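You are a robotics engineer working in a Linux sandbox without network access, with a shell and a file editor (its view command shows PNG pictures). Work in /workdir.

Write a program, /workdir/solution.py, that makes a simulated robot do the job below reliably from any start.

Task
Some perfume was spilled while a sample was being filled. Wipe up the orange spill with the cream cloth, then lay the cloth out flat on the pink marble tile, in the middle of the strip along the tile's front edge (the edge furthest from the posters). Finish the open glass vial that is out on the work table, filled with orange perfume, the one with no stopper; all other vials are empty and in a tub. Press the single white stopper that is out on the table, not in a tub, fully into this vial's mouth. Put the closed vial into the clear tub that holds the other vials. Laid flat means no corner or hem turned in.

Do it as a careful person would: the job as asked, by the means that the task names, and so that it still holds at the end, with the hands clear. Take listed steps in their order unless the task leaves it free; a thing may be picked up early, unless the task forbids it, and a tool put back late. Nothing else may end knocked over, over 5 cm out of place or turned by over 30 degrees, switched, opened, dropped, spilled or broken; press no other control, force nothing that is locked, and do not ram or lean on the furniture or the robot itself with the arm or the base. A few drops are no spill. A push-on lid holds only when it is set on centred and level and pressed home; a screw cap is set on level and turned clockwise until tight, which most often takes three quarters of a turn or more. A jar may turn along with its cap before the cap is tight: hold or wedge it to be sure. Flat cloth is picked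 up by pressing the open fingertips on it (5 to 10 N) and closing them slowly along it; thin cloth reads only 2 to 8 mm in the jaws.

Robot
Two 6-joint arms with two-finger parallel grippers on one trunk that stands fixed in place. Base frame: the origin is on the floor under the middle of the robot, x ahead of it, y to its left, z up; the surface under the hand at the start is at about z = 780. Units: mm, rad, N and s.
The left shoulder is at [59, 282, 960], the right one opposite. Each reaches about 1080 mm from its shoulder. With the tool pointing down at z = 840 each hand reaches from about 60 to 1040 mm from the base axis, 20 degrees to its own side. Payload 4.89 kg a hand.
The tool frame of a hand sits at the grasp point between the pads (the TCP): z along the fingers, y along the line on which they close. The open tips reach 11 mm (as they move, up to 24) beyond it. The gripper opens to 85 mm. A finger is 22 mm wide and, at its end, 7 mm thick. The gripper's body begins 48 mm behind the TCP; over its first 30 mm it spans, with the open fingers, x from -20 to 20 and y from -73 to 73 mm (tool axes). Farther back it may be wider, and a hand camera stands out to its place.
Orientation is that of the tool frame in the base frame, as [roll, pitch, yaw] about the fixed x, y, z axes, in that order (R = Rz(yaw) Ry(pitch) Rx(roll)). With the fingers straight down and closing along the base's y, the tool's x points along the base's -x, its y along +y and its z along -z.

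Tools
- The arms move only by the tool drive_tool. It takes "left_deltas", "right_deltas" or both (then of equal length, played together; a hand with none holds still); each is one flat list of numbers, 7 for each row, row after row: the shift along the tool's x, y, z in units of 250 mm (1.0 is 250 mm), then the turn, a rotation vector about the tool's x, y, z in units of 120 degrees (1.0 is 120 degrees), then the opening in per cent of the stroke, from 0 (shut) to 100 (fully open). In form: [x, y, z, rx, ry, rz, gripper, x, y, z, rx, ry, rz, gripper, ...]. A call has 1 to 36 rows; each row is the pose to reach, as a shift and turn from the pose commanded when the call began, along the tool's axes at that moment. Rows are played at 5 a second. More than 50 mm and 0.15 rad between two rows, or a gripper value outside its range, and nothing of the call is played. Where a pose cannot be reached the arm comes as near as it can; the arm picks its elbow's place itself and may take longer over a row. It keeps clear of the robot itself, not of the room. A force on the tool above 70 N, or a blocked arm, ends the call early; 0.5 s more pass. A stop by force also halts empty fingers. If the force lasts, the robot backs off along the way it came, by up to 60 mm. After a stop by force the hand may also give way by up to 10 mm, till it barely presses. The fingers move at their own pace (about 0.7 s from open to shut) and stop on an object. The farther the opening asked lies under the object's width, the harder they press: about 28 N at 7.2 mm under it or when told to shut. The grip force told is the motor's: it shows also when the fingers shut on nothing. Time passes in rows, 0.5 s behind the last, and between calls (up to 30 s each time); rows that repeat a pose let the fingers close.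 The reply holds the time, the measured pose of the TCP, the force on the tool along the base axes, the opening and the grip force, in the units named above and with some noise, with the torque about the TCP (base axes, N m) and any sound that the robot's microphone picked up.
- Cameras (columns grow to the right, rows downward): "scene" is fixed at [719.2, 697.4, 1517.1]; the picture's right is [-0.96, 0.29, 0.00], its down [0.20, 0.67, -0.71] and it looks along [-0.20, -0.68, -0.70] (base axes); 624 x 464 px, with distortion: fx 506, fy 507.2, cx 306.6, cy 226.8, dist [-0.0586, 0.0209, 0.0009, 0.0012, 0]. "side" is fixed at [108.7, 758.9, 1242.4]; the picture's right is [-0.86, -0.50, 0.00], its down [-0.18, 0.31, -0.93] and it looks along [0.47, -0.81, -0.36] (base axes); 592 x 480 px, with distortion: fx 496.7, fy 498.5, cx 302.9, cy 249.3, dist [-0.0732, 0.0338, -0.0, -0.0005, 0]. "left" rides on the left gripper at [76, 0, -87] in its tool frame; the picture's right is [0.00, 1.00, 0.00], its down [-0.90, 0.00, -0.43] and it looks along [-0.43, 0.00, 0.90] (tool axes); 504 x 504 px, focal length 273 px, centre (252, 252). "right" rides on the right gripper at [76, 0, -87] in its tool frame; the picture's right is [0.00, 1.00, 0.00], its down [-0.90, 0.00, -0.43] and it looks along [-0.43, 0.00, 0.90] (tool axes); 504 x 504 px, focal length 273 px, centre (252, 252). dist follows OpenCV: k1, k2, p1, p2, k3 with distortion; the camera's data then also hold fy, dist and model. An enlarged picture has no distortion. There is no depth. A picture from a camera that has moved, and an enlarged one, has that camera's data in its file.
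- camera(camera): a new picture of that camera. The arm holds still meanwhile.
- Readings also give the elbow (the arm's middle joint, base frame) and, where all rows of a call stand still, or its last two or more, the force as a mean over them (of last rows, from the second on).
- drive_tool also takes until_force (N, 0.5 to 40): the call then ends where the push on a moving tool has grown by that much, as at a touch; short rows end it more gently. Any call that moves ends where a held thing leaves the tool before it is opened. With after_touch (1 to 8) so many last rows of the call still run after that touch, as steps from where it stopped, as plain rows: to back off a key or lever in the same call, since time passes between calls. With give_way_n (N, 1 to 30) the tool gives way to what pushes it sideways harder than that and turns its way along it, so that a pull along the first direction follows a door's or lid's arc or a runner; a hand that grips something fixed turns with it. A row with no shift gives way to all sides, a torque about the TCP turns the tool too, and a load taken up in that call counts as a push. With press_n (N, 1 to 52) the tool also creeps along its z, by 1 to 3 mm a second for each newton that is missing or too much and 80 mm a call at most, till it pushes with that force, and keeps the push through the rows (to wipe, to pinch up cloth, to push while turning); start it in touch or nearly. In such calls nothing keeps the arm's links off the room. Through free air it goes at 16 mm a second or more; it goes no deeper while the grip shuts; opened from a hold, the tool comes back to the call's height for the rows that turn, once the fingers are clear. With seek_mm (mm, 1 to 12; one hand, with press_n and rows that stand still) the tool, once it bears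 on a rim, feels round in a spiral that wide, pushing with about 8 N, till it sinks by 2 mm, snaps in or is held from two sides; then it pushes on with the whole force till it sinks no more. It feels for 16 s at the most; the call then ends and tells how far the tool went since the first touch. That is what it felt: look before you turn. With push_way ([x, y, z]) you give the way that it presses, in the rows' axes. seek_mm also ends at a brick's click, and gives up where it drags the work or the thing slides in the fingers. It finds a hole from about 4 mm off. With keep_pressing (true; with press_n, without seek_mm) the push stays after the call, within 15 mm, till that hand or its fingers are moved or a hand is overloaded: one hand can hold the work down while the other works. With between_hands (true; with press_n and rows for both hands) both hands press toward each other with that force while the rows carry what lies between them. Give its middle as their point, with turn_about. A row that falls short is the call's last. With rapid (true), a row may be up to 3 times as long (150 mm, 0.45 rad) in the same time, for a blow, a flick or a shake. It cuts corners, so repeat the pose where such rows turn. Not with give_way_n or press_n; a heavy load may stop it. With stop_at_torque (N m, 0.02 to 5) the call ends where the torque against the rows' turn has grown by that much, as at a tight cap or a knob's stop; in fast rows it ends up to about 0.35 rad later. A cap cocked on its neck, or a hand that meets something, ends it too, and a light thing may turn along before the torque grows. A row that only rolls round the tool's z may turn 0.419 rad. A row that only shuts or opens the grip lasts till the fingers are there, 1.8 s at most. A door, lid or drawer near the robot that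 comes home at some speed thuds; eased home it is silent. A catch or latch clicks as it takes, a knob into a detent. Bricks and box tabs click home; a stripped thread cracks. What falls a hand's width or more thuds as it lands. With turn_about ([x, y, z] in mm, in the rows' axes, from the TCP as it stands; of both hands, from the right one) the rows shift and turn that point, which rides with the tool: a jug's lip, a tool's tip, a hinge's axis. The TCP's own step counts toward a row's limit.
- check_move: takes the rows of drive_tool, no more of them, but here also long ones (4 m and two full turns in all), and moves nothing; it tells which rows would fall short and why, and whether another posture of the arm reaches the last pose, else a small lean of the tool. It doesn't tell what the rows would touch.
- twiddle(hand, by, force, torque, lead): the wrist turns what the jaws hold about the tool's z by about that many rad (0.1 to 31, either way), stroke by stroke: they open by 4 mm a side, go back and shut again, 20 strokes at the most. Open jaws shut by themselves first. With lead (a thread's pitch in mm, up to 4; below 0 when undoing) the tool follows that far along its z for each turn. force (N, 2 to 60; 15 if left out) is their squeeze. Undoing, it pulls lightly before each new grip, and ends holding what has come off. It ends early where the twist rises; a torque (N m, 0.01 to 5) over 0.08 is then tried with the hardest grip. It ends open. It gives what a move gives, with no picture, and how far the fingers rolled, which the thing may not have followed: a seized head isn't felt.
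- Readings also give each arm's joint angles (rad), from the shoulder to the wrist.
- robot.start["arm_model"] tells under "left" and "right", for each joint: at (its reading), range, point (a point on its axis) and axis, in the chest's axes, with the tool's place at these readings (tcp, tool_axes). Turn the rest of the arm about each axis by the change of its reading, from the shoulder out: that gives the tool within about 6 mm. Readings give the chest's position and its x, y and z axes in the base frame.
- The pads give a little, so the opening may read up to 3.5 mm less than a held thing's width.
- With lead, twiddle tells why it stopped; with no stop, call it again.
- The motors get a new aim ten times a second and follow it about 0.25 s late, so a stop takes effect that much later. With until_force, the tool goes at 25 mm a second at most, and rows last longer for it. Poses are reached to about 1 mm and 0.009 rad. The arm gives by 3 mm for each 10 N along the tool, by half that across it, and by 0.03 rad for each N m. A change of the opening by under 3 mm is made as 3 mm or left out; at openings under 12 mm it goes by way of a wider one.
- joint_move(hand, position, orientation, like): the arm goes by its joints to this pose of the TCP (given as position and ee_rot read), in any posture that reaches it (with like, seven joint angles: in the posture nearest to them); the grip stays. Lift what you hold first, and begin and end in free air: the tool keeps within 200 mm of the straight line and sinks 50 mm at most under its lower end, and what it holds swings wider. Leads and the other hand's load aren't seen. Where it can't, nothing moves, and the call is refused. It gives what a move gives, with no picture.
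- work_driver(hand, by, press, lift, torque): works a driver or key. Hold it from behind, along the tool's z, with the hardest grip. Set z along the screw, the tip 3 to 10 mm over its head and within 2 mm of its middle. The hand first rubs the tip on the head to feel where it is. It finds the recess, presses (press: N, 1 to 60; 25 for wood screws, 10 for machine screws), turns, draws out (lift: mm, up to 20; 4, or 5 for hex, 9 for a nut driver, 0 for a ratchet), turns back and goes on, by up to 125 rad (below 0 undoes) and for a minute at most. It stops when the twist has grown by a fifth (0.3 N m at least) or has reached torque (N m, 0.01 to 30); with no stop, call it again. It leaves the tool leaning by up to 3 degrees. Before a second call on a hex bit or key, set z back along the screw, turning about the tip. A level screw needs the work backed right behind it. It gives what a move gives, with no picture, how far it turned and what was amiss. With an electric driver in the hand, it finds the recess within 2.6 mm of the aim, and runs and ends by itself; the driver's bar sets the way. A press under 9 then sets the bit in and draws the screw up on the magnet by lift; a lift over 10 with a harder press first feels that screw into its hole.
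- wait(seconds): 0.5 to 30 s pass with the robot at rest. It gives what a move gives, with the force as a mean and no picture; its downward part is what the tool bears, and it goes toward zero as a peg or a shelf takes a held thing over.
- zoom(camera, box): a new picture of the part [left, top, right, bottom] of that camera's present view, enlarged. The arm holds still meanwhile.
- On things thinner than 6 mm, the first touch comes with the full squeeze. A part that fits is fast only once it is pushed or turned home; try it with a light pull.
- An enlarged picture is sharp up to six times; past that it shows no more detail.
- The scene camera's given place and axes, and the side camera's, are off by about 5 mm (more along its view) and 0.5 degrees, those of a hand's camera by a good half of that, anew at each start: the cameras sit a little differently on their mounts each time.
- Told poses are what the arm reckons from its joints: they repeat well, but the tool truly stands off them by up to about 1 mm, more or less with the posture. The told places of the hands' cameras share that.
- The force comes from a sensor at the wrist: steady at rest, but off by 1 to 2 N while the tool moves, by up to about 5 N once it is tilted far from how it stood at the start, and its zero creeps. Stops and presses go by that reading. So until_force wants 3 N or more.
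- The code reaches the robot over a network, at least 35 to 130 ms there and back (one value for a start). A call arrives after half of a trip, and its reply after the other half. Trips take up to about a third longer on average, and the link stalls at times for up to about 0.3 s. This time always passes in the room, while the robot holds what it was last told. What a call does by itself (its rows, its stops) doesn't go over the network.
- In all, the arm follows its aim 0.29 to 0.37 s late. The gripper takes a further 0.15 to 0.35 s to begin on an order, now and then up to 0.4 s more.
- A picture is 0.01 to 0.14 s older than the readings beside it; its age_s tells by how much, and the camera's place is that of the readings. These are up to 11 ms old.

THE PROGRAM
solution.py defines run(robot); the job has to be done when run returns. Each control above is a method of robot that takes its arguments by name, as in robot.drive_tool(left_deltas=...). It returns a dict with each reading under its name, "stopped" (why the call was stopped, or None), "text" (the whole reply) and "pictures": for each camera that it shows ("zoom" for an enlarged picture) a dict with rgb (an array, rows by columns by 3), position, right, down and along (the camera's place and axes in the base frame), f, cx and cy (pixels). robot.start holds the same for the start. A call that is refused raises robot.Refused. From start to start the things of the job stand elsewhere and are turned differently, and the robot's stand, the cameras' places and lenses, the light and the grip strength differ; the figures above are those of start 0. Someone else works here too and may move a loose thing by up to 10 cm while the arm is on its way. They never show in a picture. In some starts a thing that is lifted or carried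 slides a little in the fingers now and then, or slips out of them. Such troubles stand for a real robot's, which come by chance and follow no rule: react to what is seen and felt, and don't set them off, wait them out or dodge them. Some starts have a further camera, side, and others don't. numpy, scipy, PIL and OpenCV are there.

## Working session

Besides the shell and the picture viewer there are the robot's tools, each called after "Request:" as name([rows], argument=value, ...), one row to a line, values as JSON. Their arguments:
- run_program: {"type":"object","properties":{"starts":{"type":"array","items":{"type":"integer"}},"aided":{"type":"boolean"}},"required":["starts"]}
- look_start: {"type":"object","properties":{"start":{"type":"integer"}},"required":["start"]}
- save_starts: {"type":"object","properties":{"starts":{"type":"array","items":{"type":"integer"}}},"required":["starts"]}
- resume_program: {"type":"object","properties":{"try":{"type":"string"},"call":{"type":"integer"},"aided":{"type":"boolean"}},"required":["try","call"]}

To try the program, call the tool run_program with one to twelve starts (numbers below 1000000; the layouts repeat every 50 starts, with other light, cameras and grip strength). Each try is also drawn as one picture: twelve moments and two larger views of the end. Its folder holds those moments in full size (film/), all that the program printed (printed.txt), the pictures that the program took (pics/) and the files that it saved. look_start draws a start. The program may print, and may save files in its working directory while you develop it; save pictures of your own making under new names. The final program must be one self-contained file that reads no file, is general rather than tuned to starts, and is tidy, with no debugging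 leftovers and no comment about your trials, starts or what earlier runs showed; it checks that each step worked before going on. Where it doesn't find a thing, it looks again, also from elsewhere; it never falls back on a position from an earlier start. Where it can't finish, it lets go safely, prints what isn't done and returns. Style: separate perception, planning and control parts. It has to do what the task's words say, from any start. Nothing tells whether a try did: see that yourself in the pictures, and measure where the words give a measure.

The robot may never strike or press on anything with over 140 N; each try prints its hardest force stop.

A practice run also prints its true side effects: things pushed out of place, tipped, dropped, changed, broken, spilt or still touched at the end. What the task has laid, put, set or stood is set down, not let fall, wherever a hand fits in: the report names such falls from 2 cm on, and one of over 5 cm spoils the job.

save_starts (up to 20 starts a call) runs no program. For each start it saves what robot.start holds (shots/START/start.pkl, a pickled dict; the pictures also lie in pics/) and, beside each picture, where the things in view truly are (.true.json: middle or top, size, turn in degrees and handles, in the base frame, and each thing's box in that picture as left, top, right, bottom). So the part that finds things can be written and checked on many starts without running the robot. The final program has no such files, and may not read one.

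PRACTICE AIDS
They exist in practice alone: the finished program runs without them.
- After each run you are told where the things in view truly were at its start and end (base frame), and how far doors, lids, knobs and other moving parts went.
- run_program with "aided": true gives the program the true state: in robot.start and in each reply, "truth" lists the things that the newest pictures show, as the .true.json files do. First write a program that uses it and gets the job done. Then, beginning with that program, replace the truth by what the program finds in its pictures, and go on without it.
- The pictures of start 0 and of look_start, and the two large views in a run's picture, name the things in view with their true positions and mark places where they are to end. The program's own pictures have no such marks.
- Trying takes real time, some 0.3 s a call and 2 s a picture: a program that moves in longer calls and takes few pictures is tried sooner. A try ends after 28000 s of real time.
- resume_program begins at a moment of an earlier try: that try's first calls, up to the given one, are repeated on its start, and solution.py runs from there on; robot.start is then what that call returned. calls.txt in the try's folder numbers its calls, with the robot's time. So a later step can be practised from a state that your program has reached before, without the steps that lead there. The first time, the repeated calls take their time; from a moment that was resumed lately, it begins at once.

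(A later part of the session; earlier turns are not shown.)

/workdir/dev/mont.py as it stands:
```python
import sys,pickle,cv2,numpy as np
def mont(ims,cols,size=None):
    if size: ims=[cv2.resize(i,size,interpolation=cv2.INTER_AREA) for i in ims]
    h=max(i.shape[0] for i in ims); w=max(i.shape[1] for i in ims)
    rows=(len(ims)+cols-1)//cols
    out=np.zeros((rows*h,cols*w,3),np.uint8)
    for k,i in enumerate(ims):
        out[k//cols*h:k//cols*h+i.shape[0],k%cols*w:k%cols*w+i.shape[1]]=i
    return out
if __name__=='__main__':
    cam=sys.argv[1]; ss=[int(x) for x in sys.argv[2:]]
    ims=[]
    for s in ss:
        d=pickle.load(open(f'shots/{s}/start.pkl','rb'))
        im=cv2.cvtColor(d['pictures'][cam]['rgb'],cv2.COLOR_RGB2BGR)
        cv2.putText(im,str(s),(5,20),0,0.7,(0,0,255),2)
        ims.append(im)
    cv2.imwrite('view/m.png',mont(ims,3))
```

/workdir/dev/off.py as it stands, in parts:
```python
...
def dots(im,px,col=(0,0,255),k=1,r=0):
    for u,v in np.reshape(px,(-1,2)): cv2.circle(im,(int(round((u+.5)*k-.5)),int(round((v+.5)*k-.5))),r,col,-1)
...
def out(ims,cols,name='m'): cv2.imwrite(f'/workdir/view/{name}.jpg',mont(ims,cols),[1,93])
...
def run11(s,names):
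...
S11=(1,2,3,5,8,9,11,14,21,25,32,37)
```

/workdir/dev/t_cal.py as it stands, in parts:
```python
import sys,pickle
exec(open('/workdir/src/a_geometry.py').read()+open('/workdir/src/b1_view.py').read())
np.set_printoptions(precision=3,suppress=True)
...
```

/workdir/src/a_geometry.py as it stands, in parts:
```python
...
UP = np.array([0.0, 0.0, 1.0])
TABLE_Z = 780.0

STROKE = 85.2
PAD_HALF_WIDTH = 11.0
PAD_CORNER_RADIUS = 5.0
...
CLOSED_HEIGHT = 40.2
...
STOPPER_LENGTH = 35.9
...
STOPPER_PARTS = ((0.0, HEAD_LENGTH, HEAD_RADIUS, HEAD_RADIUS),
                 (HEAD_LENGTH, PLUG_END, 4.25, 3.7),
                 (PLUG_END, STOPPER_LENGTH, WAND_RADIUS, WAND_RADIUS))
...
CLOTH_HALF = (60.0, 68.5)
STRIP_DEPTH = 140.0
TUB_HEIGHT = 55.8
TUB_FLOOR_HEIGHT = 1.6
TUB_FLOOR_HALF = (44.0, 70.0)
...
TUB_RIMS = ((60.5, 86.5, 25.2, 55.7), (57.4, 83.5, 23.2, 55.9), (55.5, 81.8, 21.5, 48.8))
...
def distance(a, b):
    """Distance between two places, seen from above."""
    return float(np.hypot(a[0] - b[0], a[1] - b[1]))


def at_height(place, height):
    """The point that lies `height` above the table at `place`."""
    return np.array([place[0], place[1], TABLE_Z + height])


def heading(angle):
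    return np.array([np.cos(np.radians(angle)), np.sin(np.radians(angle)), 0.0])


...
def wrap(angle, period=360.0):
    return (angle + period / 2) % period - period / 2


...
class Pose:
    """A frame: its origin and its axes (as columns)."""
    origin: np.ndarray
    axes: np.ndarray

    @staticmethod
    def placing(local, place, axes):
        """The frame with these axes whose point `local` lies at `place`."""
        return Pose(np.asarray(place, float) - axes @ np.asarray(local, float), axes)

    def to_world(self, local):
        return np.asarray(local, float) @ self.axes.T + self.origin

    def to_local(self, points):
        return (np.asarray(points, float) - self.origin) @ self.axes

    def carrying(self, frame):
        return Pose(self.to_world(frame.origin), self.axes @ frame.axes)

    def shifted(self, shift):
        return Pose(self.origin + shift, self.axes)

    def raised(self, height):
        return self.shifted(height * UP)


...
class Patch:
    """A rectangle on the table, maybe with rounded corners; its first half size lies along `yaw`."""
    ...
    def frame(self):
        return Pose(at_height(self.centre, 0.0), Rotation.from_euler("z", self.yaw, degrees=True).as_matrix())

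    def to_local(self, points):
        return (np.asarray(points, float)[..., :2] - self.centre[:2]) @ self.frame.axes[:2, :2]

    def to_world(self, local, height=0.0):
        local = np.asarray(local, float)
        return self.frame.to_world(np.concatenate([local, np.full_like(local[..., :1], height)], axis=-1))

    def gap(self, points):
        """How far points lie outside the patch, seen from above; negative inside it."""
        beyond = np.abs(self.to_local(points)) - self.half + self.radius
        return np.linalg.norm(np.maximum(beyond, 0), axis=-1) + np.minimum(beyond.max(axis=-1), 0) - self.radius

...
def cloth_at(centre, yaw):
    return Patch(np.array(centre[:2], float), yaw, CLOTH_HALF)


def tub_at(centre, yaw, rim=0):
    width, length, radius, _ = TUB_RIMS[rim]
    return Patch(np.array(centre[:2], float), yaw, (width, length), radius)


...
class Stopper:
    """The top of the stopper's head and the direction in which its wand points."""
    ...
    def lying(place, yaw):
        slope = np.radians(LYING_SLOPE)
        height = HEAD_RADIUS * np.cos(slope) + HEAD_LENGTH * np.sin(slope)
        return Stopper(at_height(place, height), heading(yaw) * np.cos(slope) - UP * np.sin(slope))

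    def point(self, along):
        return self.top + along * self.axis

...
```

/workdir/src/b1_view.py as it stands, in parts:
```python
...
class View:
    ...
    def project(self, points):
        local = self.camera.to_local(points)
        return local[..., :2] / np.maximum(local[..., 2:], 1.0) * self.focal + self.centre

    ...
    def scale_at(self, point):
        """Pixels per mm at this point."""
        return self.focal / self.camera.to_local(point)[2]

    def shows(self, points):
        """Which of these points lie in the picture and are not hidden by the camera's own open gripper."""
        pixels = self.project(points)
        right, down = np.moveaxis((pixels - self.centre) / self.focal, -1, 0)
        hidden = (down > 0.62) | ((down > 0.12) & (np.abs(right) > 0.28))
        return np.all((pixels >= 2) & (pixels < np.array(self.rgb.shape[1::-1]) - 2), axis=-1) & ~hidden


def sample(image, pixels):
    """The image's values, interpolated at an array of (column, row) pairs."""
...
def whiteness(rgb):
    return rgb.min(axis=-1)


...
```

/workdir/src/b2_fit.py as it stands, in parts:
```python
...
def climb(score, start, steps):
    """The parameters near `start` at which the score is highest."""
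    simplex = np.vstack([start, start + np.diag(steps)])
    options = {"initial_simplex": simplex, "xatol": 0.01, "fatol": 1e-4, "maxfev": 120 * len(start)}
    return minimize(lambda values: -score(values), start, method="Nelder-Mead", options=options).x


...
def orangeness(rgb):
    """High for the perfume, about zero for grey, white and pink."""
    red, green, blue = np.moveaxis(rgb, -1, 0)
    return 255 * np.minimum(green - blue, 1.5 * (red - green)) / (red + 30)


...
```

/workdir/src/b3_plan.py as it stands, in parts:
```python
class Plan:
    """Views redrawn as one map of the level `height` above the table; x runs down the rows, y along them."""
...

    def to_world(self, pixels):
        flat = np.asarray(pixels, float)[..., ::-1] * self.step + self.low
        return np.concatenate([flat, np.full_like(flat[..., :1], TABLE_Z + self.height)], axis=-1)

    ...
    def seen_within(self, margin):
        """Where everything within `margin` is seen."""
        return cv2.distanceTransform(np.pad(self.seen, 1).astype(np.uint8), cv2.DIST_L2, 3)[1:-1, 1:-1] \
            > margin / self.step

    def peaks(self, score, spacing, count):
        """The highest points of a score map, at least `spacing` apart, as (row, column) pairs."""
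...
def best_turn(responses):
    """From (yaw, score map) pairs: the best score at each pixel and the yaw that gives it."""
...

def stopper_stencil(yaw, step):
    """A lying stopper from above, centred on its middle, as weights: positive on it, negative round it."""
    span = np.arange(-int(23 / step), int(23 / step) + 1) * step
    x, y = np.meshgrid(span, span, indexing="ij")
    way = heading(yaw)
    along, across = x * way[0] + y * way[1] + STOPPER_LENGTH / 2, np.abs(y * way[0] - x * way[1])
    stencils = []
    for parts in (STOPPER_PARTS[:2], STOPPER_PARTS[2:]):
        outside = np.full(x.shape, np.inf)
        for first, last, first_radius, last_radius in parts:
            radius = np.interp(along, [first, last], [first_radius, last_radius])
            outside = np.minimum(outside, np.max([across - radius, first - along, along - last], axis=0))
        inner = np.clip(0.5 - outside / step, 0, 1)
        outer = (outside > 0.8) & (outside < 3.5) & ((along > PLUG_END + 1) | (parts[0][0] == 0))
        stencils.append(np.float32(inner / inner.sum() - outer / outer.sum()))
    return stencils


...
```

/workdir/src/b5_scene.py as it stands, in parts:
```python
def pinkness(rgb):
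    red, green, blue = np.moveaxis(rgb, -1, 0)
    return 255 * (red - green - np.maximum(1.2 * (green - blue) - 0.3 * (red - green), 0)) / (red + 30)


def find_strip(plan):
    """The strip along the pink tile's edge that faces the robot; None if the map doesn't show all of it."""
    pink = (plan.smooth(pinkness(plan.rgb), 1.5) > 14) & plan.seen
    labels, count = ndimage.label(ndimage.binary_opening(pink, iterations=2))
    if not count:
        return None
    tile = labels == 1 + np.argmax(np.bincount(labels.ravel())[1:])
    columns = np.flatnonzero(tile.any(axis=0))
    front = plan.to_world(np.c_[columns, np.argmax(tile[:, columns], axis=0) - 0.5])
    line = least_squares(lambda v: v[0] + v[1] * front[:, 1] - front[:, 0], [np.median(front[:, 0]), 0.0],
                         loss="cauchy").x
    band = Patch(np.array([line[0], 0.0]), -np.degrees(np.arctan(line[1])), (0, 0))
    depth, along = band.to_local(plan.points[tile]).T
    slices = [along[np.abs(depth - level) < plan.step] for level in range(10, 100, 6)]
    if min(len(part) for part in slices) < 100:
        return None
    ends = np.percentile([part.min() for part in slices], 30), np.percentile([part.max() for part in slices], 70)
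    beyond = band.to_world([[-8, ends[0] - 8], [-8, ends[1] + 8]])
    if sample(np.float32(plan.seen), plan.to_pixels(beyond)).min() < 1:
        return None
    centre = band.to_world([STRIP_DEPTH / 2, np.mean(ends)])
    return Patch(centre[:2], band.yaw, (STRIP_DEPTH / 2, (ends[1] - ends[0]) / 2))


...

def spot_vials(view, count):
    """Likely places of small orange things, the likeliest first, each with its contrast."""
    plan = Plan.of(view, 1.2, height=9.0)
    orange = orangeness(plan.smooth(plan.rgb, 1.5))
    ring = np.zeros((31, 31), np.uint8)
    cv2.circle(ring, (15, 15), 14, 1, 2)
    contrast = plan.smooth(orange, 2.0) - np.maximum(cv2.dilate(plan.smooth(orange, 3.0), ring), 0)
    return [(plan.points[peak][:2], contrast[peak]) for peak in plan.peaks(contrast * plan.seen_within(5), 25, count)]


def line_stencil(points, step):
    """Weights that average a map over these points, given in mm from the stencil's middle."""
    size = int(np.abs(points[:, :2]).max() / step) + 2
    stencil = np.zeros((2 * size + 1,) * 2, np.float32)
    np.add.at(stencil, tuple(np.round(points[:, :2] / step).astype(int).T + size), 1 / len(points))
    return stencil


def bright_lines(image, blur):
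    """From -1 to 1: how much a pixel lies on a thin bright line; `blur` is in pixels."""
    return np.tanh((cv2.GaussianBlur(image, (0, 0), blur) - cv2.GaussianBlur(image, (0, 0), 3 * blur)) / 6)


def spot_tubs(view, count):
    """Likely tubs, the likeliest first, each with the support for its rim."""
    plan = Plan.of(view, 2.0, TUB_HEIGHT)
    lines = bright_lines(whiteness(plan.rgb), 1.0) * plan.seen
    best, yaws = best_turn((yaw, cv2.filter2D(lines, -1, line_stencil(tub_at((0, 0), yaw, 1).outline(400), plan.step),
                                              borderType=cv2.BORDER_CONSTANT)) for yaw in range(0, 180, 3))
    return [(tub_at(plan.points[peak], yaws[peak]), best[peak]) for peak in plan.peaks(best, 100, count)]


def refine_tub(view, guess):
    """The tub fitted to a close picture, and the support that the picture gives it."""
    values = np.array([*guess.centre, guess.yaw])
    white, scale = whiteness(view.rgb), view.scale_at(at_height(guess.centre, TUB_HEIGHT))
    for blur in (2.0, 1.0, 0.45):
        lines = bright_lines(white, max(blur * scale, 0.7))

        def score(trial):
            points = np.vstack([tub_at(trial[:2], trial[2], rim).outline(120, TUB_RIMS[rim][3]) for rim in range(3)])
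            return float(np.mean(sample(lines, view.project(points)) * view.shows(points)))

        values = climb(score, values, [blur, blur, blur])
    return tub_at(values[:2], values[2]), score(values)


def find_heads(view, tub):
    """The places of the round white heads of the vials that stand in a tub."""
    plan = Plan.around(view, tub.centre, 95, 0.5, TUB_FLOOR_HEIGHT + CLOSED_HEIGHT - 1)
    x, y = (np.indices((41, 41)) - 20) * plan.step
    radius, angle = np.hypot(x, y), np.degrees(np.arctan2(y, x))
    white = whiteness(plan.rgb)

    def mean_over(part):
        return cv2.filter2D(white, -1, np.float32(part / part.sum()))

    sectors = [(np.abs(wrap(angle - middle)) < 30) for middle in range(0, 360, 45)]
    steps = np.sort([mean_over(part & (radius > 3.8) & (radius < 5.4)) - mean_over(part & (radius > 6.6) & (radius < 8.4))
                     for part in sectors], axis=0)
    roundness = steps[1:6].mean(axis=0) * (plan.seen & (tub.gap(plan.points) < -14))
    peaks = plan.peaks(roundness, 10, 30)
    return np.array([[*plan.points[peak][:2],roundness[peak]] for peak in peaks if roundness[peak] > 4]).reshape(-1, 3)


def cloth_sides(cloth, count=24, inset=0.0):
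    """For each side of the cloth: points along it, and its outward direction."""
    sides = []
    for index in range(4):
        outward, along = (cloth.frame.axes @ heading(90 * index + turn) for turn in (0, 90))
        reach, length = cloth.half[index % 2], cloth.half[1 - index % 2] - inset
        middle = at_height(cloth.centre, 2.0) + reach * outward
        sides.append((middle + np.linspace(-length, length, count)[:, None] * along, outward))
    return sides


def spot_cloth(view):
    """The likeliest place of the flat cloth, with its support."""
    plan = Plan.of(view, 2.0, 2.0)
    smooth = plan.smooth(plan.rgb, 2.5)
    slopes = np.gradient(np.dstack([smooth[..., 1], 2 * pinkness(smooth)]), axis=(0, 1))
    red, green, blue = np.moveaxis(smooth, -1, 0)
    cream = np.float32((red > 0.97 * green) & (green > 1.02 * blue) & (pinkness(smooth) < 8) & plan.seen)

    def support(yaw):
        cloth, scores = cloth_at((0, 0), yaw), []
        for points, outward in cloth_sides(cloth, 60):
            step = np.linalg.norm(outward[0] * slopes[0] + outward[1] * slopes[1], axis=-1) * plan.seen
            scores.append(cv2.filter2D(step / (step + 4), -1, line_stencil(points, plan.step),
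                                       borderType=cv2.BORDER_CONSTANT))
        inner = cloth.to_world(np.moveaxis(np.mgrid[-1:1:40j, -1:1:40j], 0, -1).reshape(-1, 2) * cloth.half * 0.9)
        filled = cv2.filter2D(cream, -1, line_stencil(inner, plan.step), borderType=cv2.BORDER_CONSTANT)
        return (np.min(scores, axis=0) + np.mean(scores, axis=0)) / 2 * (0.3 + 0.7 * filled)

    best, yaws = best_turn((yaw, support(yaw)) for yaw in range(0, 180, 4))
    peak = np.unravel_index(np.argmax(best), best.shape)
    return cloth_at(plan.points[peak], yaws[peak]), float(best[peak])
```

View /workdir/view/m.jpg

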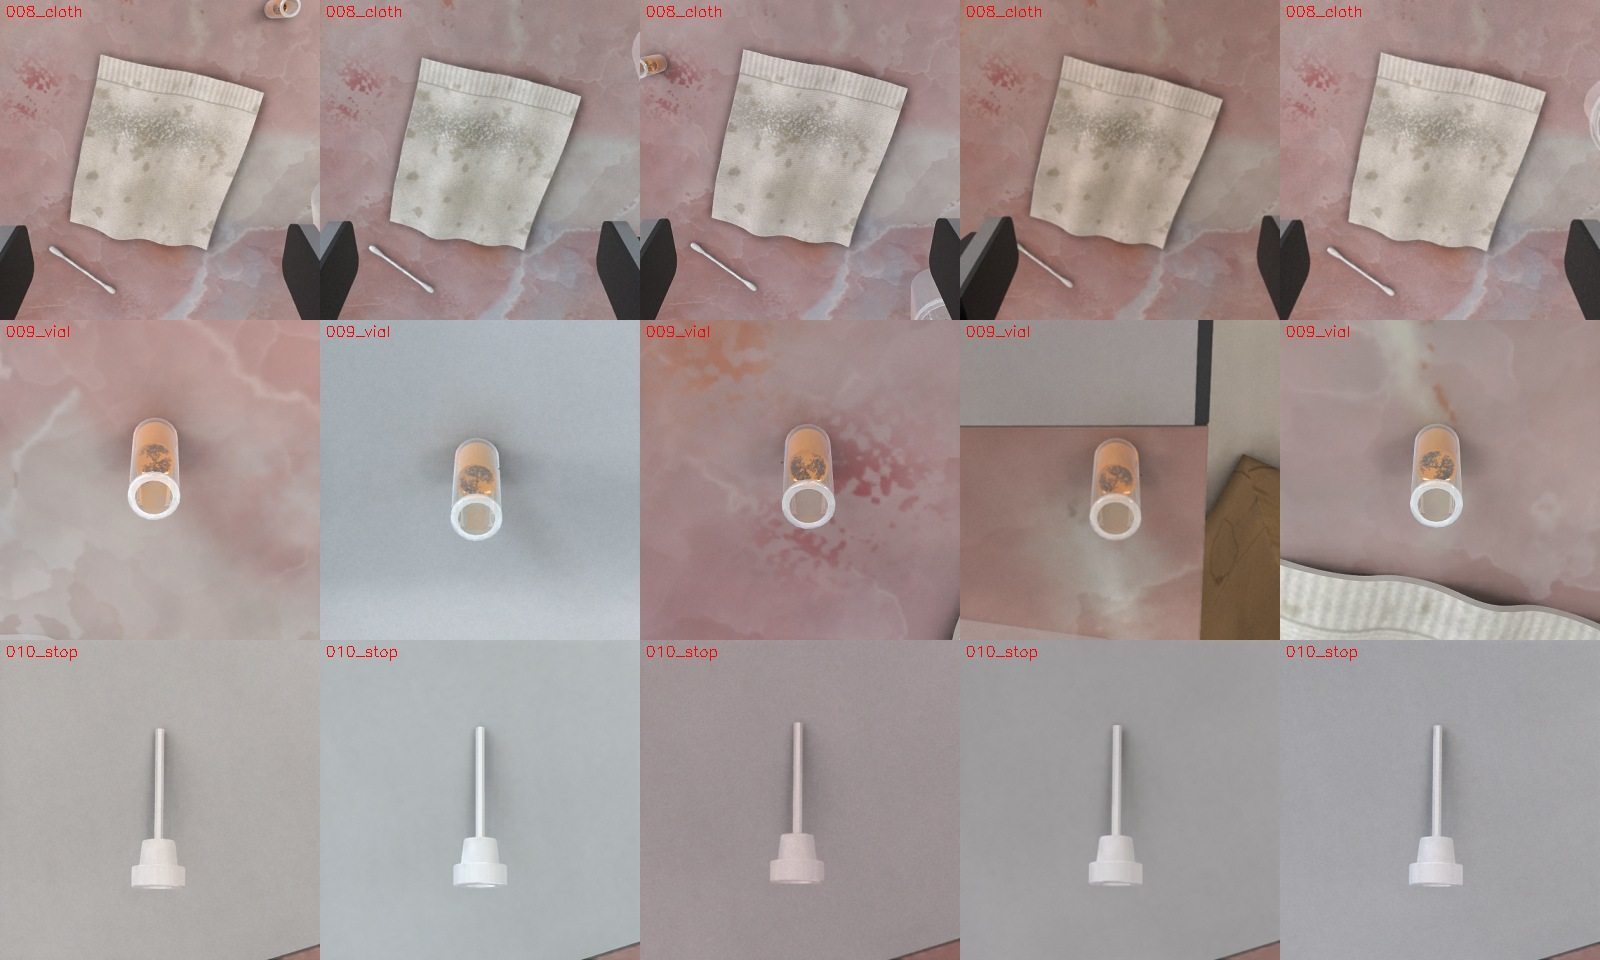

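```bash
cd /workdir && python3 - <<'EOF'
p='src/a_geometry.py'; s=open(p).read()
s=s.replace("STRIP_DEPTH = 140.0\n","STRIP_DEPTH = 140.0\nSTRIP_MARGIN = 10.0\n")
s=s.replace('''TABLE_Z = 780.0
''','''TABLE_Z = 780.0
# How far ahead of the robot the hands can work.
WORK_RANGE = (290.0, 1050.0)
''')
open(p,'w').write(s)

p='src/b3_plan.py'; s=open(p).read()
old=s[s.index('    @staticmethod\n    def of('):s.index('    def to_world(self, pixels):')]
new='''    @staticmethod
    def of(view, area, step, height=0.0, margin=30.0):
        """A map of an area and the margin round it."""
        outline = area.outline()
        return Plan([view], outline.min(axis=0) - margin, outline.max(axis=0) + margin, step, height)

'''
s=s.replace(old,new)
old=s[s.index('def stopper_stencil'):]
new='''def stopper_stencils(yaw, step):
    """A lying stopper from above, centred on its middle: weights for its head, its wand and their borders."""
    span = np.arange(-int(23 / step), int(23 / step) + 1) * step
    x, y = np.meshgrid(span, span, indexing="ij")
    way = heading(yaw)
    along, across = x * way[0] + y * way[1] + STOPPER_LENGTH / 2, np.abs(y * way[0] - x * way[1])
    gaps = [np.max([across - np.interp(along, [first, last], radii), first - along, along - last], axis=0)
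            for first, last, *radii in STOPPER_PARTS]
    head, wand = np.minimum(*gaps[:2]), gaps[2]
    border = (np.minimum(head, wand) > 0.8) & (np.minimum(head, wand) < 4.0)
    parts = [np.clip(0.5 - head / step, 0, 1), np.clip(0.5 - wand / step, 0, 1),
             border & (head < wand), border & (head >= wand)]
    return [np.float32(part / part.sum()) for part in parts]


def spot_lying_stoppers(plan, allowed, count):
    """Likely lying stoppers on the allowed part of a map, the likeliest first, each with its score."""
    white = whiteness(plan.rgb)

    def score(yaw):
        stencils = stopper_stencils(yaw, plan.step)
        head, wand, by_head, by_wand = (cv2.filter2D(white, -1, part) for part in stencils)
        border = (stencils[2] + stencils[3]) / 2
        unrest = np.sqrt(np.maximum(cv2.filter2D(white ** 2, -1, border) - ((by_head + by_wand) / 2) ** 2, 0))
        return np.sqrt(np.maximum(head - by_head, 0) * np.maximum(wand - by_wand, 0)) / (unrest + 4)

    best, yaws = best_turn((yaw, score(yaw)) for yaw in range(0, 360, 8))
    return [(Stopper.lying(plan.points[peak] - heading(yaws[peak]) * STOPPER_LENGTH / 2, yaws[peak]), best[peak])
            for peak in plan.peaks(best * (allowed & plan.seen_within(12)), 20, count)]


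'''
s=s.replace(old,new); open(p,'w').write(s)

p='src/b5_scene.py'; s=open(p).read()
s=s.replace("band.to_world([STRIP_DEPTH / 2, np.mean(ends)])","band.to_world([STRIP_MARGIN + STRIP_DEPTH / 2, np.mean(ends)])")
old=s[s.index('def spot_vials'):s.index('def line_stencil')]
new='''def spot_vials(view, area, count):
    """Likely places of small orange things in an area, the likeliest first, each with its contrast."""
    plan = Plan.of(view, area, 1.2, height=9.0)
    orange = orangeness(plan.smooth(plan.rgb, 1.5))
    ring = cv2.circle(np.zeros((31, 31), np.uint8), (15, 15), 14, 1, 2)
    around = ndimage.percentile_filter(plan.smooth(orange, 3.0)[::2, ::2], 65, footprint=ring[1::2, 1::2])
    contrast = plan.smooth(orange, 2.0) - np.maximum(cv2.resize(around, orange.shape[::-1]), 0)
    contrast *= plan.seen_within(5) & (area.gap(plan.points) < 0)
    return [(plan.points[peak][:2], float(contrast[peak])) for peak in plan.peaks(contrast, 25, count)]


'''
s=s.replace(old,new)
old=s[s.index('def spot_tubs'):s.index('def refine_tub')]
new='''def spot_tubs(view, area, count):
    """Likely tubs in an area, the likeliest first, each with the support for its rim."""
    plan = Plan.of(view, area, 2.0, TUB_HEIGHT, margin=100.0)
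    lines = np.where(plan.seen, bright_lines(whiteness(plan.rgb), 1.0), np.float32(0.15))

    def support(yaw):
        quarters = [cv2.filter2D(lines, -1, line_stencil(part, plan.step))
                    for part in np.split(tub_at((0, 0), yaw, 1).outline(400), 4)]
        return (np.mean(quarters, axis=0) + np.min(quarters, axis=0)) / 2

    best, yaws = best_turn((yaw, support(yaw)) for yaw in range(0, 180, 4))
    best *= area.gap(plan.points) < 0
    return [(tub_at(plan.points[peak], yaws[peak]), float(best[peak])) for peak in plan.peaks(best, 100, count)]


'''
s=s.replace(old,new)
old=s[s.index('def spot_cloth'):]
new='''def spot_cloth(view, area):
    """The likeliest place of the flat cloth in an area, with its support."""
    plan = Plan.of(view, area, 2.0, 2.0, margin=95.0)
    smooth = plan.smooth(plan.rgb, 2.5)
    slopes = np.gradient(np.dstack([smooth[..., 1], 2 * pinkness(smooth)]), axis=(0, 1))
    cream = np.float32((smooth[..., 1] > 1.025 * smooth[..., 2]) & (pinkness(smooth) < 10) & plan.seen)
    grid = np.moveaxis(np.mgrid[-0.9:0.9:40j, -0.9:0.9:40j], 0, -1).reshape(-1, 2)

    def support(yaw):
        cloth, sides = cloth_at((0, 0), yaw), []
        for points, outward in cloth_sides(cloth, 60):
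            step = np.linalg.norm(outward[0] * slopes[0] + outward[1] * slopes[1], axis=-1) * plan.seen
            sides.append(cv2.filter2D(np.float32(step / (step + 4)), -1, line_stencil(points, plan.step)))
        filled = cv2.filter2D(cream, -1, line_stencil(cloth.to_world(grid * cloth.half), plan.step))
        return (np.min(sides, axis=0) + np.mean(sides, axis=0)) / 2 * (0.3 + 0.7 * filled)

    best, yaws = best_turn((yaw, support(yaw)) for yaw in range(0, 180, 4))
    best *= area.gap(plan.points) < -40
    peak = np.unravel_index(np.argmax(best), best.shape)
    return cloth_at(plan.points[peak], yaws[peak]), float(best[peak])


def strongest_path(strength, stiffness):
    """For each row, the column on the path down the rows that gathers most strength and bends little."""
    columns = np.arange(strength.shape[1])
    cost = stiffness * (columns[:, None] - columns) ** 2
    total, choices = strength[0], []
    for row in strength[1:]:
        choices.append(np.argmax(total - cost, axis=1))
        total = row + np.max(total - cost, axis=1)
    path = [np.argmax(total)]
    for choice in reversed(choices):
        path.append(choice[path[-1]])
    return np.array(path[::-1])


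def trace_cloth(view, guess):
    """The cloth fitted to a close picture, the support for its outline, and how far any part of that is turned in."""
    cloth = guess
    smooth = cv2.GaussianBlur(view.rgb, (0, 0), max(0.6, 0.5 * view.scale_at(at_height(guess.centre, 0))))
    for span in (20, 14, 14):
        offsets = np.arange(-span, span + 0.1, 0.5)
        rows, found, supports = [], [], []
        for points, outward in cloth_sides(cloth, 30, inset=3.0):
            band = points[:, None] + offsets[:, None] * outward
            step = sample(smooth, view.project(band - outward)) - sample(smooth, view.project(band + outward))
            size = np.linalg.norm(step, axis=-1) * np.where(step.sum(axis=-1) > 0, 1.0, 0.5)
            strength = size / (size + 40) * view.shows(band)
            path = strongest_path(strength - 0.1 * (offsets / span) ** 2, 0.008)
            supports.append(strength[np.arange(len(path)), path].mean())
            found.append(offsets[path])
            lever = np.cross(points - at_height(cloth.centre, 2.0), outward)[:, 2]
            rows.append(np.c_[np.tile(outward[:2], (len(points), 1)), np.radians(lever)])
        rows, found = np.vstack(rows), np.concatenate(found)
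        fit = least_squares(lambda change: rows @ change - found, np.zeros(3), loss="soft_l1", f_scale=2.0)
        cloth = cloth_at(cloth.centre + fit.x[:2], cloth.yaw + fit.x[2])
    return cloth, float(min(supports)), float(fit.fun.max())


'''
s=s.replace(old,new); open(p,'w').write(s)
EOF
cat > dev/t_s.py <<'EOF'
exec(open('/workdir/dev/off.py').read())
ims=[]
for s in S11:
    vs,T,e=run11(s,('nearr','nearl','farr','farl','cloth','tub0','tub1','tub2'))
    t0=time.time()
    area=Patch(np.array([670,e[1]]),0,(380,300))
    V=np.array([t['centre'] for t in T if t['name']=='glass vial' and t['foot_top_z'][0]<781][0][:2])
    print(s,'vial',[[f"{c:.0f}{'*' if distance(p,V)<8 else ''}" for p,c in spot_vials(v,area,3)] for v in vs[:4]])
    tub=[t for t in T if t['name']=='vial tub'][0]
    tubs=[spot_tubs(v,area,2) for v in vs[2:4]]
    print('   tub',[[f"{c:.2f}{'*' if distance(p.centre,tub['top'])<10 and abs(wrap(p.yaw-tub['yaw'],180))<6 else (p.centre-e[:2]).round()}" for p,c in t] for t in tubs],
      'cloth',[f"{q:.2f}{'*' if distance(c.centre,e+[124,15,0])<8 else ''}" for c,q in [spot_cloth(v,area) for v in vs[:4]]])
    r=[]
    for v in vs[:4]:
        pl=Plan.of(v,area,1.2,3.5)
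        r.append([f"{c:.1f}{'*' if distance(p.point(14),e+[-120,-99,0])<8 else ''}" for p,c in spot_lying_stoppers(pl,area.gap(pl.points)<0,3)])
    print('   stop',r,round(time.time()-t0,1))
    c,q,d=trace_cloth(vs[4],cloth_at(e[:2]+[132,8],82)); print('   trace',c.centre-e[:2],round(c.yaw,1),round(q,2),round(d,1))
    r=[]
    for v in vs[5:]:
        t,q=refine_tub(v,tub_at(np.array(tub['top'][:2])+[3,-3],tub['yaw']+2)); h=find_heads(v,t)
        r.append(f"{t.centre-tub['top'][:2]} {q:.2f} n{len(h)} {h[15:21,2].round()}")
    print('   ',' | '.join(r))
EOF
python3 dev/t_s.py | sed "s/np.float64//g; s/'//g"
```

```text
1 vial [[23, 15, 8], [37*, 22, 16], [34*, 15, 10], [25, 18, 17*]]
   tub [[0.67[ 170. -224.], 0.26[124. -16.]], [0.45*, 0.29[ 88. -10.]]] cloth [0.13, 0.21, 0.28, 0.57*]
   stop [[0.8, 0.7, 0.7], [1.0, 0.9, 0.9], [2.1*, 1.5, 1.5], [2.4*, 1.5, 1.4]] 27.5
   trace [125.51  14.03] 75.0 0.73 1.5
    [-0.33  0.06] 0.89 n30 [44. 44. 43. 15. 10.  9.] | [-0.2  -0.09] 0.85 n30 [45. 44. 44.  8.  8.  7.] | [-0.34 -0.04] 0.87 n30 [46. 44. 37. 12. 12.  8.]
2 vial [[21, 17, 10], [43*, 23, 17], [18, 7, 7], [27*, 23, 18]]
   tub [[0.56[ 170. -226.], 0.24[-140.  -14.]], [0.42*, 0.29[336. 154.]]] cloth [0.12, 0.12, 0.27, 0.36*]
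   stop [[2.2*, 1.2, 1.2], [0.9, 0.9, 0.9], [3.0, 2.1, 2.0*], [1.7, 1.6*, 1.4]] 27.5
   trace [125.39  16.46] 74.9 0.74 1.5
    [-0.35  2.22] 0.74 n30 [37. 36. 24. 12. 12. 10.] | [1.3  1.48] 0.81 n30 [39. 35. 34. 30. 10.  8.] | [-1.35  1.61] 0.75 n30 [40. 39. 37. 17. 12. 11.]
3 vial [[21, 18, 9], [38, 30, 24], [38*, 17, 11], [26, 24*, 17]]
   tub [[0.43[ 170. -224.], 0.26[-140.   54.]], [0.83*, 0.29[-142.  190.]]] cloth [0.13, 0.16, 0.44*, 0.35]
   stop [[3.1*, 1.2, 1.0], [0.9, 0.9, 0.9], [3.1*, 2.6, 2.3], [1.8, 1.6, 1.5]] 27.6
   trace [120.47  12.66] 75.2 0.77 2.5
    [-6.95 -3.35] 0.36 n30 [52. 50. 47. 44.  8.  8.] | [-7.69  4.48] 0.54 n30 [48. 47. 46. 20.  8.  6.] | [-5.35 -5.84] 0.39 n30 [49. 49. 45. 43.  9.  8.]
5 vial [[43*, 23, 18], [30, 22, 18*], [17, 9, 7], [24, 18*, 17]]
   tub [[0.41[ 172. -224.], 0.27[108.  32.]], [0.81*, 0.28[-138.  190.]]] cloth [0.12, 0.18, 0.44*, 0.29]
   stop [[3.7, 1.3, 1.0], [1.4, 1.2, 1.2], [2.8, 2.8, 2.7*], [1.6, 1.3, 1.3]] 29.1
   trace [126.42  13.44] 75.6 0.73 3.0
    [2.08 0.81] 0.41 n27 [35. 33. 31.  6.  5.  5.] | [0.99 0.43] 0.45 n27 [41. 39. 37. 11.  8.  8.] | [ 3.19 -1.59] 0.36 n27 [36. 36. 31.  7.  7.  6.]
8 vial [[24, 16, 10], [31*, 21, 15], [16, 12, 7], [23, 17, 9]]
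   tub [[0.68[ 170. -224.], 0.26[120. -34.]], [0.65*, 0.28[ 88. -10.]]] cloth [0.12, 0.19, 0.26, 0.54*]
   stop [[0.9, 0.8, 0.8], [1.2, 1.2, 1.1], [1.9, 1.8*, 1.7], [3.8, 1.8*, 1.5]] 28.5
   trace [125.87  14.06] 74.9 0.73 1.6
    [ 0.08 -0.03] 0.82 n28 [42. 42. 37. 33.  8.  7.] | [ 0.15 -0.26] 0.83 n23 [54. 44. 40. 37.  9.  5.] | [ 0.03 -0.41] 0.84 n29 [49. 48. 48. 45. 10.  7.]
9 vial [[41*, 22, 16], [22, 16, 10], [16, 15*, 9], [35*, 17, 13]]
   tub [[0.42[ 168. -224.], 0.25[106.  30.]], [0.78*, 0.28[-142.  196.]]] cloth [0.13, 0.14, 0.43*, 0.31]
   stop [[2.5*, 1.1, 1.0], [1.0, 0.9, 0.8], [2.6*, 2.0, 1.9], [1.8, 1.6, 1.5]] 28.8
   trace [122.56  15.99] 75.3 0.73 1.9
    [-3.34  1.15] 0.63 n30 [39. 37. 36.  9.  9.  7.] | [-1.67  4.27] 0.64 n30 [38. 36. 36.  8.  8.  7.] | [-4.42 -0.35] 0.67 n29 [49. 48. 45. 18. 10.  8.]
11 vial [[22, 14, 8], [33*, 25, 21], [24, 16, 10], [22, 16, 15*]]
   tub [[0.34[ 172. -224.], 0.27[100.  28.]], [0.79*, 0.25[-170.   -0.]]] cloth [0.13, 0.19, 0.28*, 0.25]
   stop [[2.7*, 1.2, 0.9], [1.4, 1.2, 1.2], [3.1*, 2.8, 2.2], [1.5, 1.4, 1.4]] 26.6
   trace [125.98  13.46] 75.7 0.62 3.2
    [2.75 0.4 ] 0.33 n22 [34. 34. 29.  7.  6.  5.] | [1.52 0.34] 0.34 n25 [42. 41. 31.  6.  6.  6.] | [ 2.56 -3.53] 0.36 n30 [40. 37. 36. 13. 12. 10.]
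14 vial [[22, 11, 9], [26, 21, 8], [27*, 23, 18], [27*, 23, 20]]
   tub [[0.36[ 170. -224.], 0.29[98. 28.]], [0.78*, 0.25[-174.   -2.]]] cloth [0.15, 0.16, 0.26*, 0.25]
   stop [[2.6, 1.1, 0.8], [1.2, 1.1, 1.1], [3.2*, 2.4, 2.2], [1.6, 1.3, 1.3]] 27.5
   trace [125.4   12.92] 75.0 0.6 2.5
    [ 0.61 -1.37] 0.43 n25 [29. 28. 25. 23.  5.  5.] | [-0.03 -0.56] 0.49 n21 [32. 32. 31. 13.  5.  4.] | [ 1.41 -2.31] 0.34 n27 [32. 29. 28. 27.  8.  7.]
21 vial [[21, 8, 6], [23, 15, 6], [25, 17, 11], [33*, 26, 25]]
   tub [[0.65[ 172. -224.], 0.25[-172.   -6.]], [0.30*, 0.28[222. -16.]]] cloth [0.15, 0.14, 0.19, 0.47*]
   stop [[0.9, 0.9, 0.8], [0.9, 0.9, 0.9], [3.0*, 1.9, 1.7], [2.1*, 1.4, 1.4]] 27.1
   trace [124.63  13.61] 75.1 0.71 1.4
    [-0.88 -0.64] 0.89 n30 [34. 32. 30. 13. 10.  8.] | [-0.25 -0.95] 0.77 n29 [35. 33. 32.  7.  6.  6.] | [-0.56 -0.54] 0.84 n30 [39. 39. 35. 14. 12.  9.]
25 vial [[23, 20, 9], [24, 18, 18], [32*, 9, 7], [35*, 18, 11]]
   tub [[0.56[ 170. -224.], 0.30*], [0.76*, 0.28[94.  4.]]] cloth [0.18, 0.19, 0.66*, 0.63*]
   stop [[2.6*, 1.2, 1.1], [1.4, 1.3, 1.3], [3.3*, 2.9, 2.7], [1.4, 1.3, 1.3]] 26.2
   trace [125.08  13.46] 75.1 0.72 0.9
    [-0.71 -0.08] 0.32 n27 [37. 37. 36. 14. 10.  7.] | [-1.26  0.26] 0.34 n24 [40. 40. 33.  7.  6.  5.] | [-0.39 -0.01] 0.43 n30 [41. 40. 35.  9.  6.  6.]
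32 vial [[19, 17, 10], [28, 22, 17], [22*, 17, 8], [23*, 17, 12]]
   tub [[0.43[ 170. -226.], 0.26[-142.   72.]], [0.83*, 0.28[330. 158.]]] cloth [0.12, 0.18, 0.45*, 0.35]
   stop [[2.1*, 1.2, 1.0], [1.3, 1.3, 1.3], [2.9*, 2.6, 2.4], [3.5, 1.6, 1.4]] 27.7
   trace [122.84  13.25] 75.1 0.75 2.4
    [-1.27 -1.58] 0.23 n25 [52. 50. 48. 44.  6.  5.] | [-1.17  0.48] 0.44 n29 [51. 50. 45. 16.  8.  7.] | [-0.39 -3.4 ] 0.33 n30 [56. 55. 47. 45. 10.  9.]
37 vial [[41*, 19, 9], [42*, 21, 9], [24, 20, 18], [27, 24, 20]]
   tub [[0.65[ 168. -224.], 0.27[-156.   22.]], [0.49*, 0.27[78. -2.]]] cloth [0.13, 0.16, 0.17, 0.30]
   stop [[2.9*, 1.2, 1.1], [1.0, 1.0, 0.8], [3.8*, 2.4, 1.7], [2.4*, 1.4, 1.4]] 27.4
   trace [123.99  12.79] 75.2 0.74 1.5
    [-1.65 -1.46] 0.74 n30 [45. 40. 39. 11.  9.  8.] | [-2.19 -0.03] 0.75 n30 [42. 40. 38. 30.  6.  5.] | [-0.62 -2.25] 0.63 n30 [49. 45. 40. 23. 21. 21.]
```

```bash
cd /workdir && python3 - <<'EOF'
p='src/b5_scene.py'; s=open(p).read()
old=s[s.index("    around = ndimage.percentile_filter(plan.smooth(orange, 3.0)"):s.index("    contrast *= plan.seen_within(5)")]
s=s.replace(old,"    contrast = plan.smooth(orange, 2.0) - np.maximum(cv2.dilate(plan.smooth(orange, 3.0), ring), 0)\n")
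old=s[s.index('def refine_tub'):s.index('def cloth_sides')]
new='''def refine_tub(view, guess):
    """The tub fitted to a close picture, and the support that the picture gives it."""
    white, scale = whiteness(view.rgb), view.scale_at(at_height(guess.centre, TUB_HEIGHT))
    rims = np.vstack([tub_at((0, 0), 0, rim).outline(80, TUB_RIMS[rim][3]) - TABLE_Z * UP for rim in range(3)])

    def score(trial):
        points = tub_at(trial[:2], trial[2]).frame.to_world(rims)
        seen = view.shows(points)
        return float(np.sum(sample(lines, view.project(points)) * seen) / max(seen.sum(), len(rims) / 2))

    lines = bright_lines(white, 2.0 * scale)
    values = climb(score, np.array([*guess.centre, guess.yaw]), [3.0, 3.0, 3.0])
    lines = bright_lines(white, max(0.5 * scale, 0.7))
    grid = values + np.moveaxis(np.mgrid[-5:5:9j, -5:5:9j, -3:3:7j], 0, -1).reshape(-1, 3)
    values = max((climb(score, start, [0.5, 0.5, 0.5]) for start in sorted(grid, key=score)[-3:]), key=score)
    return tub_at(values[:2], values[2]), score(values)


def head_marks(view, tub):
    """A map of a tub at the level of its vials' heads, and how much each place looks like a round white head."""
    plan = Plan.around(view, tub.centre, 95, 0.5, TUB_FLOOR_HEIGHT + CLOSED_HEIGHT - 1)
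    x, y = (np.indices((41, 41)) - 20) * plan.step
    radius, angle = np.hypot(x, y), np.degrees(np.arctan2(y, x))
    white = whiteness(plan.rgb)

    def mean_over(middle, inner, outer):
        part = (np.abs(wrap(angle - middle)) < 30) & (radius > inner) & (radius < outer)
        return cv2.filter2D(white, -1, np.float32(part / part.sum()))

    steps = np.sort([mean_over(middle, 3.8, 5.4) - mean_over(middle, 6.6, 8.4) for middle in range(0, 360, 45)], axis=0)
    return plan, steps[1:6].mean(axis=0) * (plan.seen & (tub.gap(plan.points) < -12))


def find_heads(views, tubs):
    """Where vials stand in a tub, in its own frame: the heads that at least two views agree on."""
    sightings = []
    for view, tub in zip(views, tubs):
        plan, marks = head_marks(view, tub)
        peaks = plan.peaks(marks, 10, 30)
        level = max(0.35 * np.median([marks[peak] for peak in peaks[:9]] or [0]), 8.0)
        sightings += [tub.to_local(plan.points[peak]) for peak in peaks if marks[peak] > level]
    heads, sightings = [], np.reshape(sightings, (-1, 2))
    while len(sightings):
        same = np.linalg.norm(sightings - sightings[0], axis=1) < 3.5
        if same.sum() >= min(2, len(views)):
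            heads.append(sightings[same].mean(axis=0))
        sightings = sightings[~same]
    return np.reshape(heads, (-1, 2))


def find_floor_litter(views, tubs):
    """Points of a tub's floor, in its own frame, at which every view shows something white."""
    floor = np.moveaxis(np.mgrid[-50:50:0.5, -76:76:0.5], 0, -1)
    disc = cv2.getStructuringElement(cv2.MORPH_ELLIPSE, (33, 33))
    relief = []
    for view, tub in zip(views, tubs):
        points = tub.to_world(floor, TUB_FLOOR_HEIGHT + 2.5)
        white = cv2.GaussianBlur(np.float32(sample(whiteness(view.rgb), view.project(points))), (0, 0), 1.0)
        relief.append(cv2.dilate(cv2.morphologyEx(white, cv2.MORPH_TOPHAT, disc), np.ones((4, 4))))
    return floor[::2, ::2][np.min(relief, axis=0)[::2, ::2] > 22]


'''
s=s.replace(old,new); open(p,'w').write(s)
EOF
cat > dev/t_tub3.py <<'EOF'
exec(open('/workdir/dev/off.py').read())
ims=[]
for s in S11:
    vs,T,e=run11(s,('tub0','tub1','tub2'))
    tub=[t for t in T if t['name']=='vial tub'][0]; t0=time.time()
    f=[refine_tub(v,tub_at(np.array(tub['top'][:2])+[3,-3],tub['yaw']+2)) for v in vs]; ts=[t for t,_ in f]
    h=find_heads(vs,ts); l=find_floor_litter(vs,ts)
    print(s,[round(q,2) for _,q in f],len(h),len(l),round(time.time()-t0,1))
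    im=np.full((380,260,3),255,np.uint8); px=lambda p:(np.array(p)*2+[130,190])
    for p in h: cv2.circle(im,tuple(px(p).astype(int)),12,(0,0,0),1)
    dots(im,px(l),(0,0,255),r=1); dots(im,px(tub_at((0,0),0,2).outline(200)[:,:2]),(255,0,0)); ims.append(im)
out(ims,6)
EOF
python3 dev/t_tub3.py
```

```text
1 [0.98, 0.91, 0.95] 18 584 0.7
2 [0.81, 0.88, 0.82] 18 578 0.7
3 [0.49, 0.54, 0.41] 18 446 0.8
5 [0.54, 0.58, 0.51] 18 461 0.7
8 [0.87, 0.89, 0.89] 18 450 0.7
9 [0.39, 0.69, 0.69] 1 918 0.7
11 [0.44, 0.42, 0.48] 2 378 0.7
14 [0.48, 0.53, 0.4] 18 372 0.8
21 [0.92, 0.83, 0.87] 18 428 0.8
25 [0.38, 0.39, 0.52] 18 423 0.7
32 [0.37, 0.54, 0.46] 18 697 0.8
37 [0.8, 0.77, 0.68] 18 599 0.7
```

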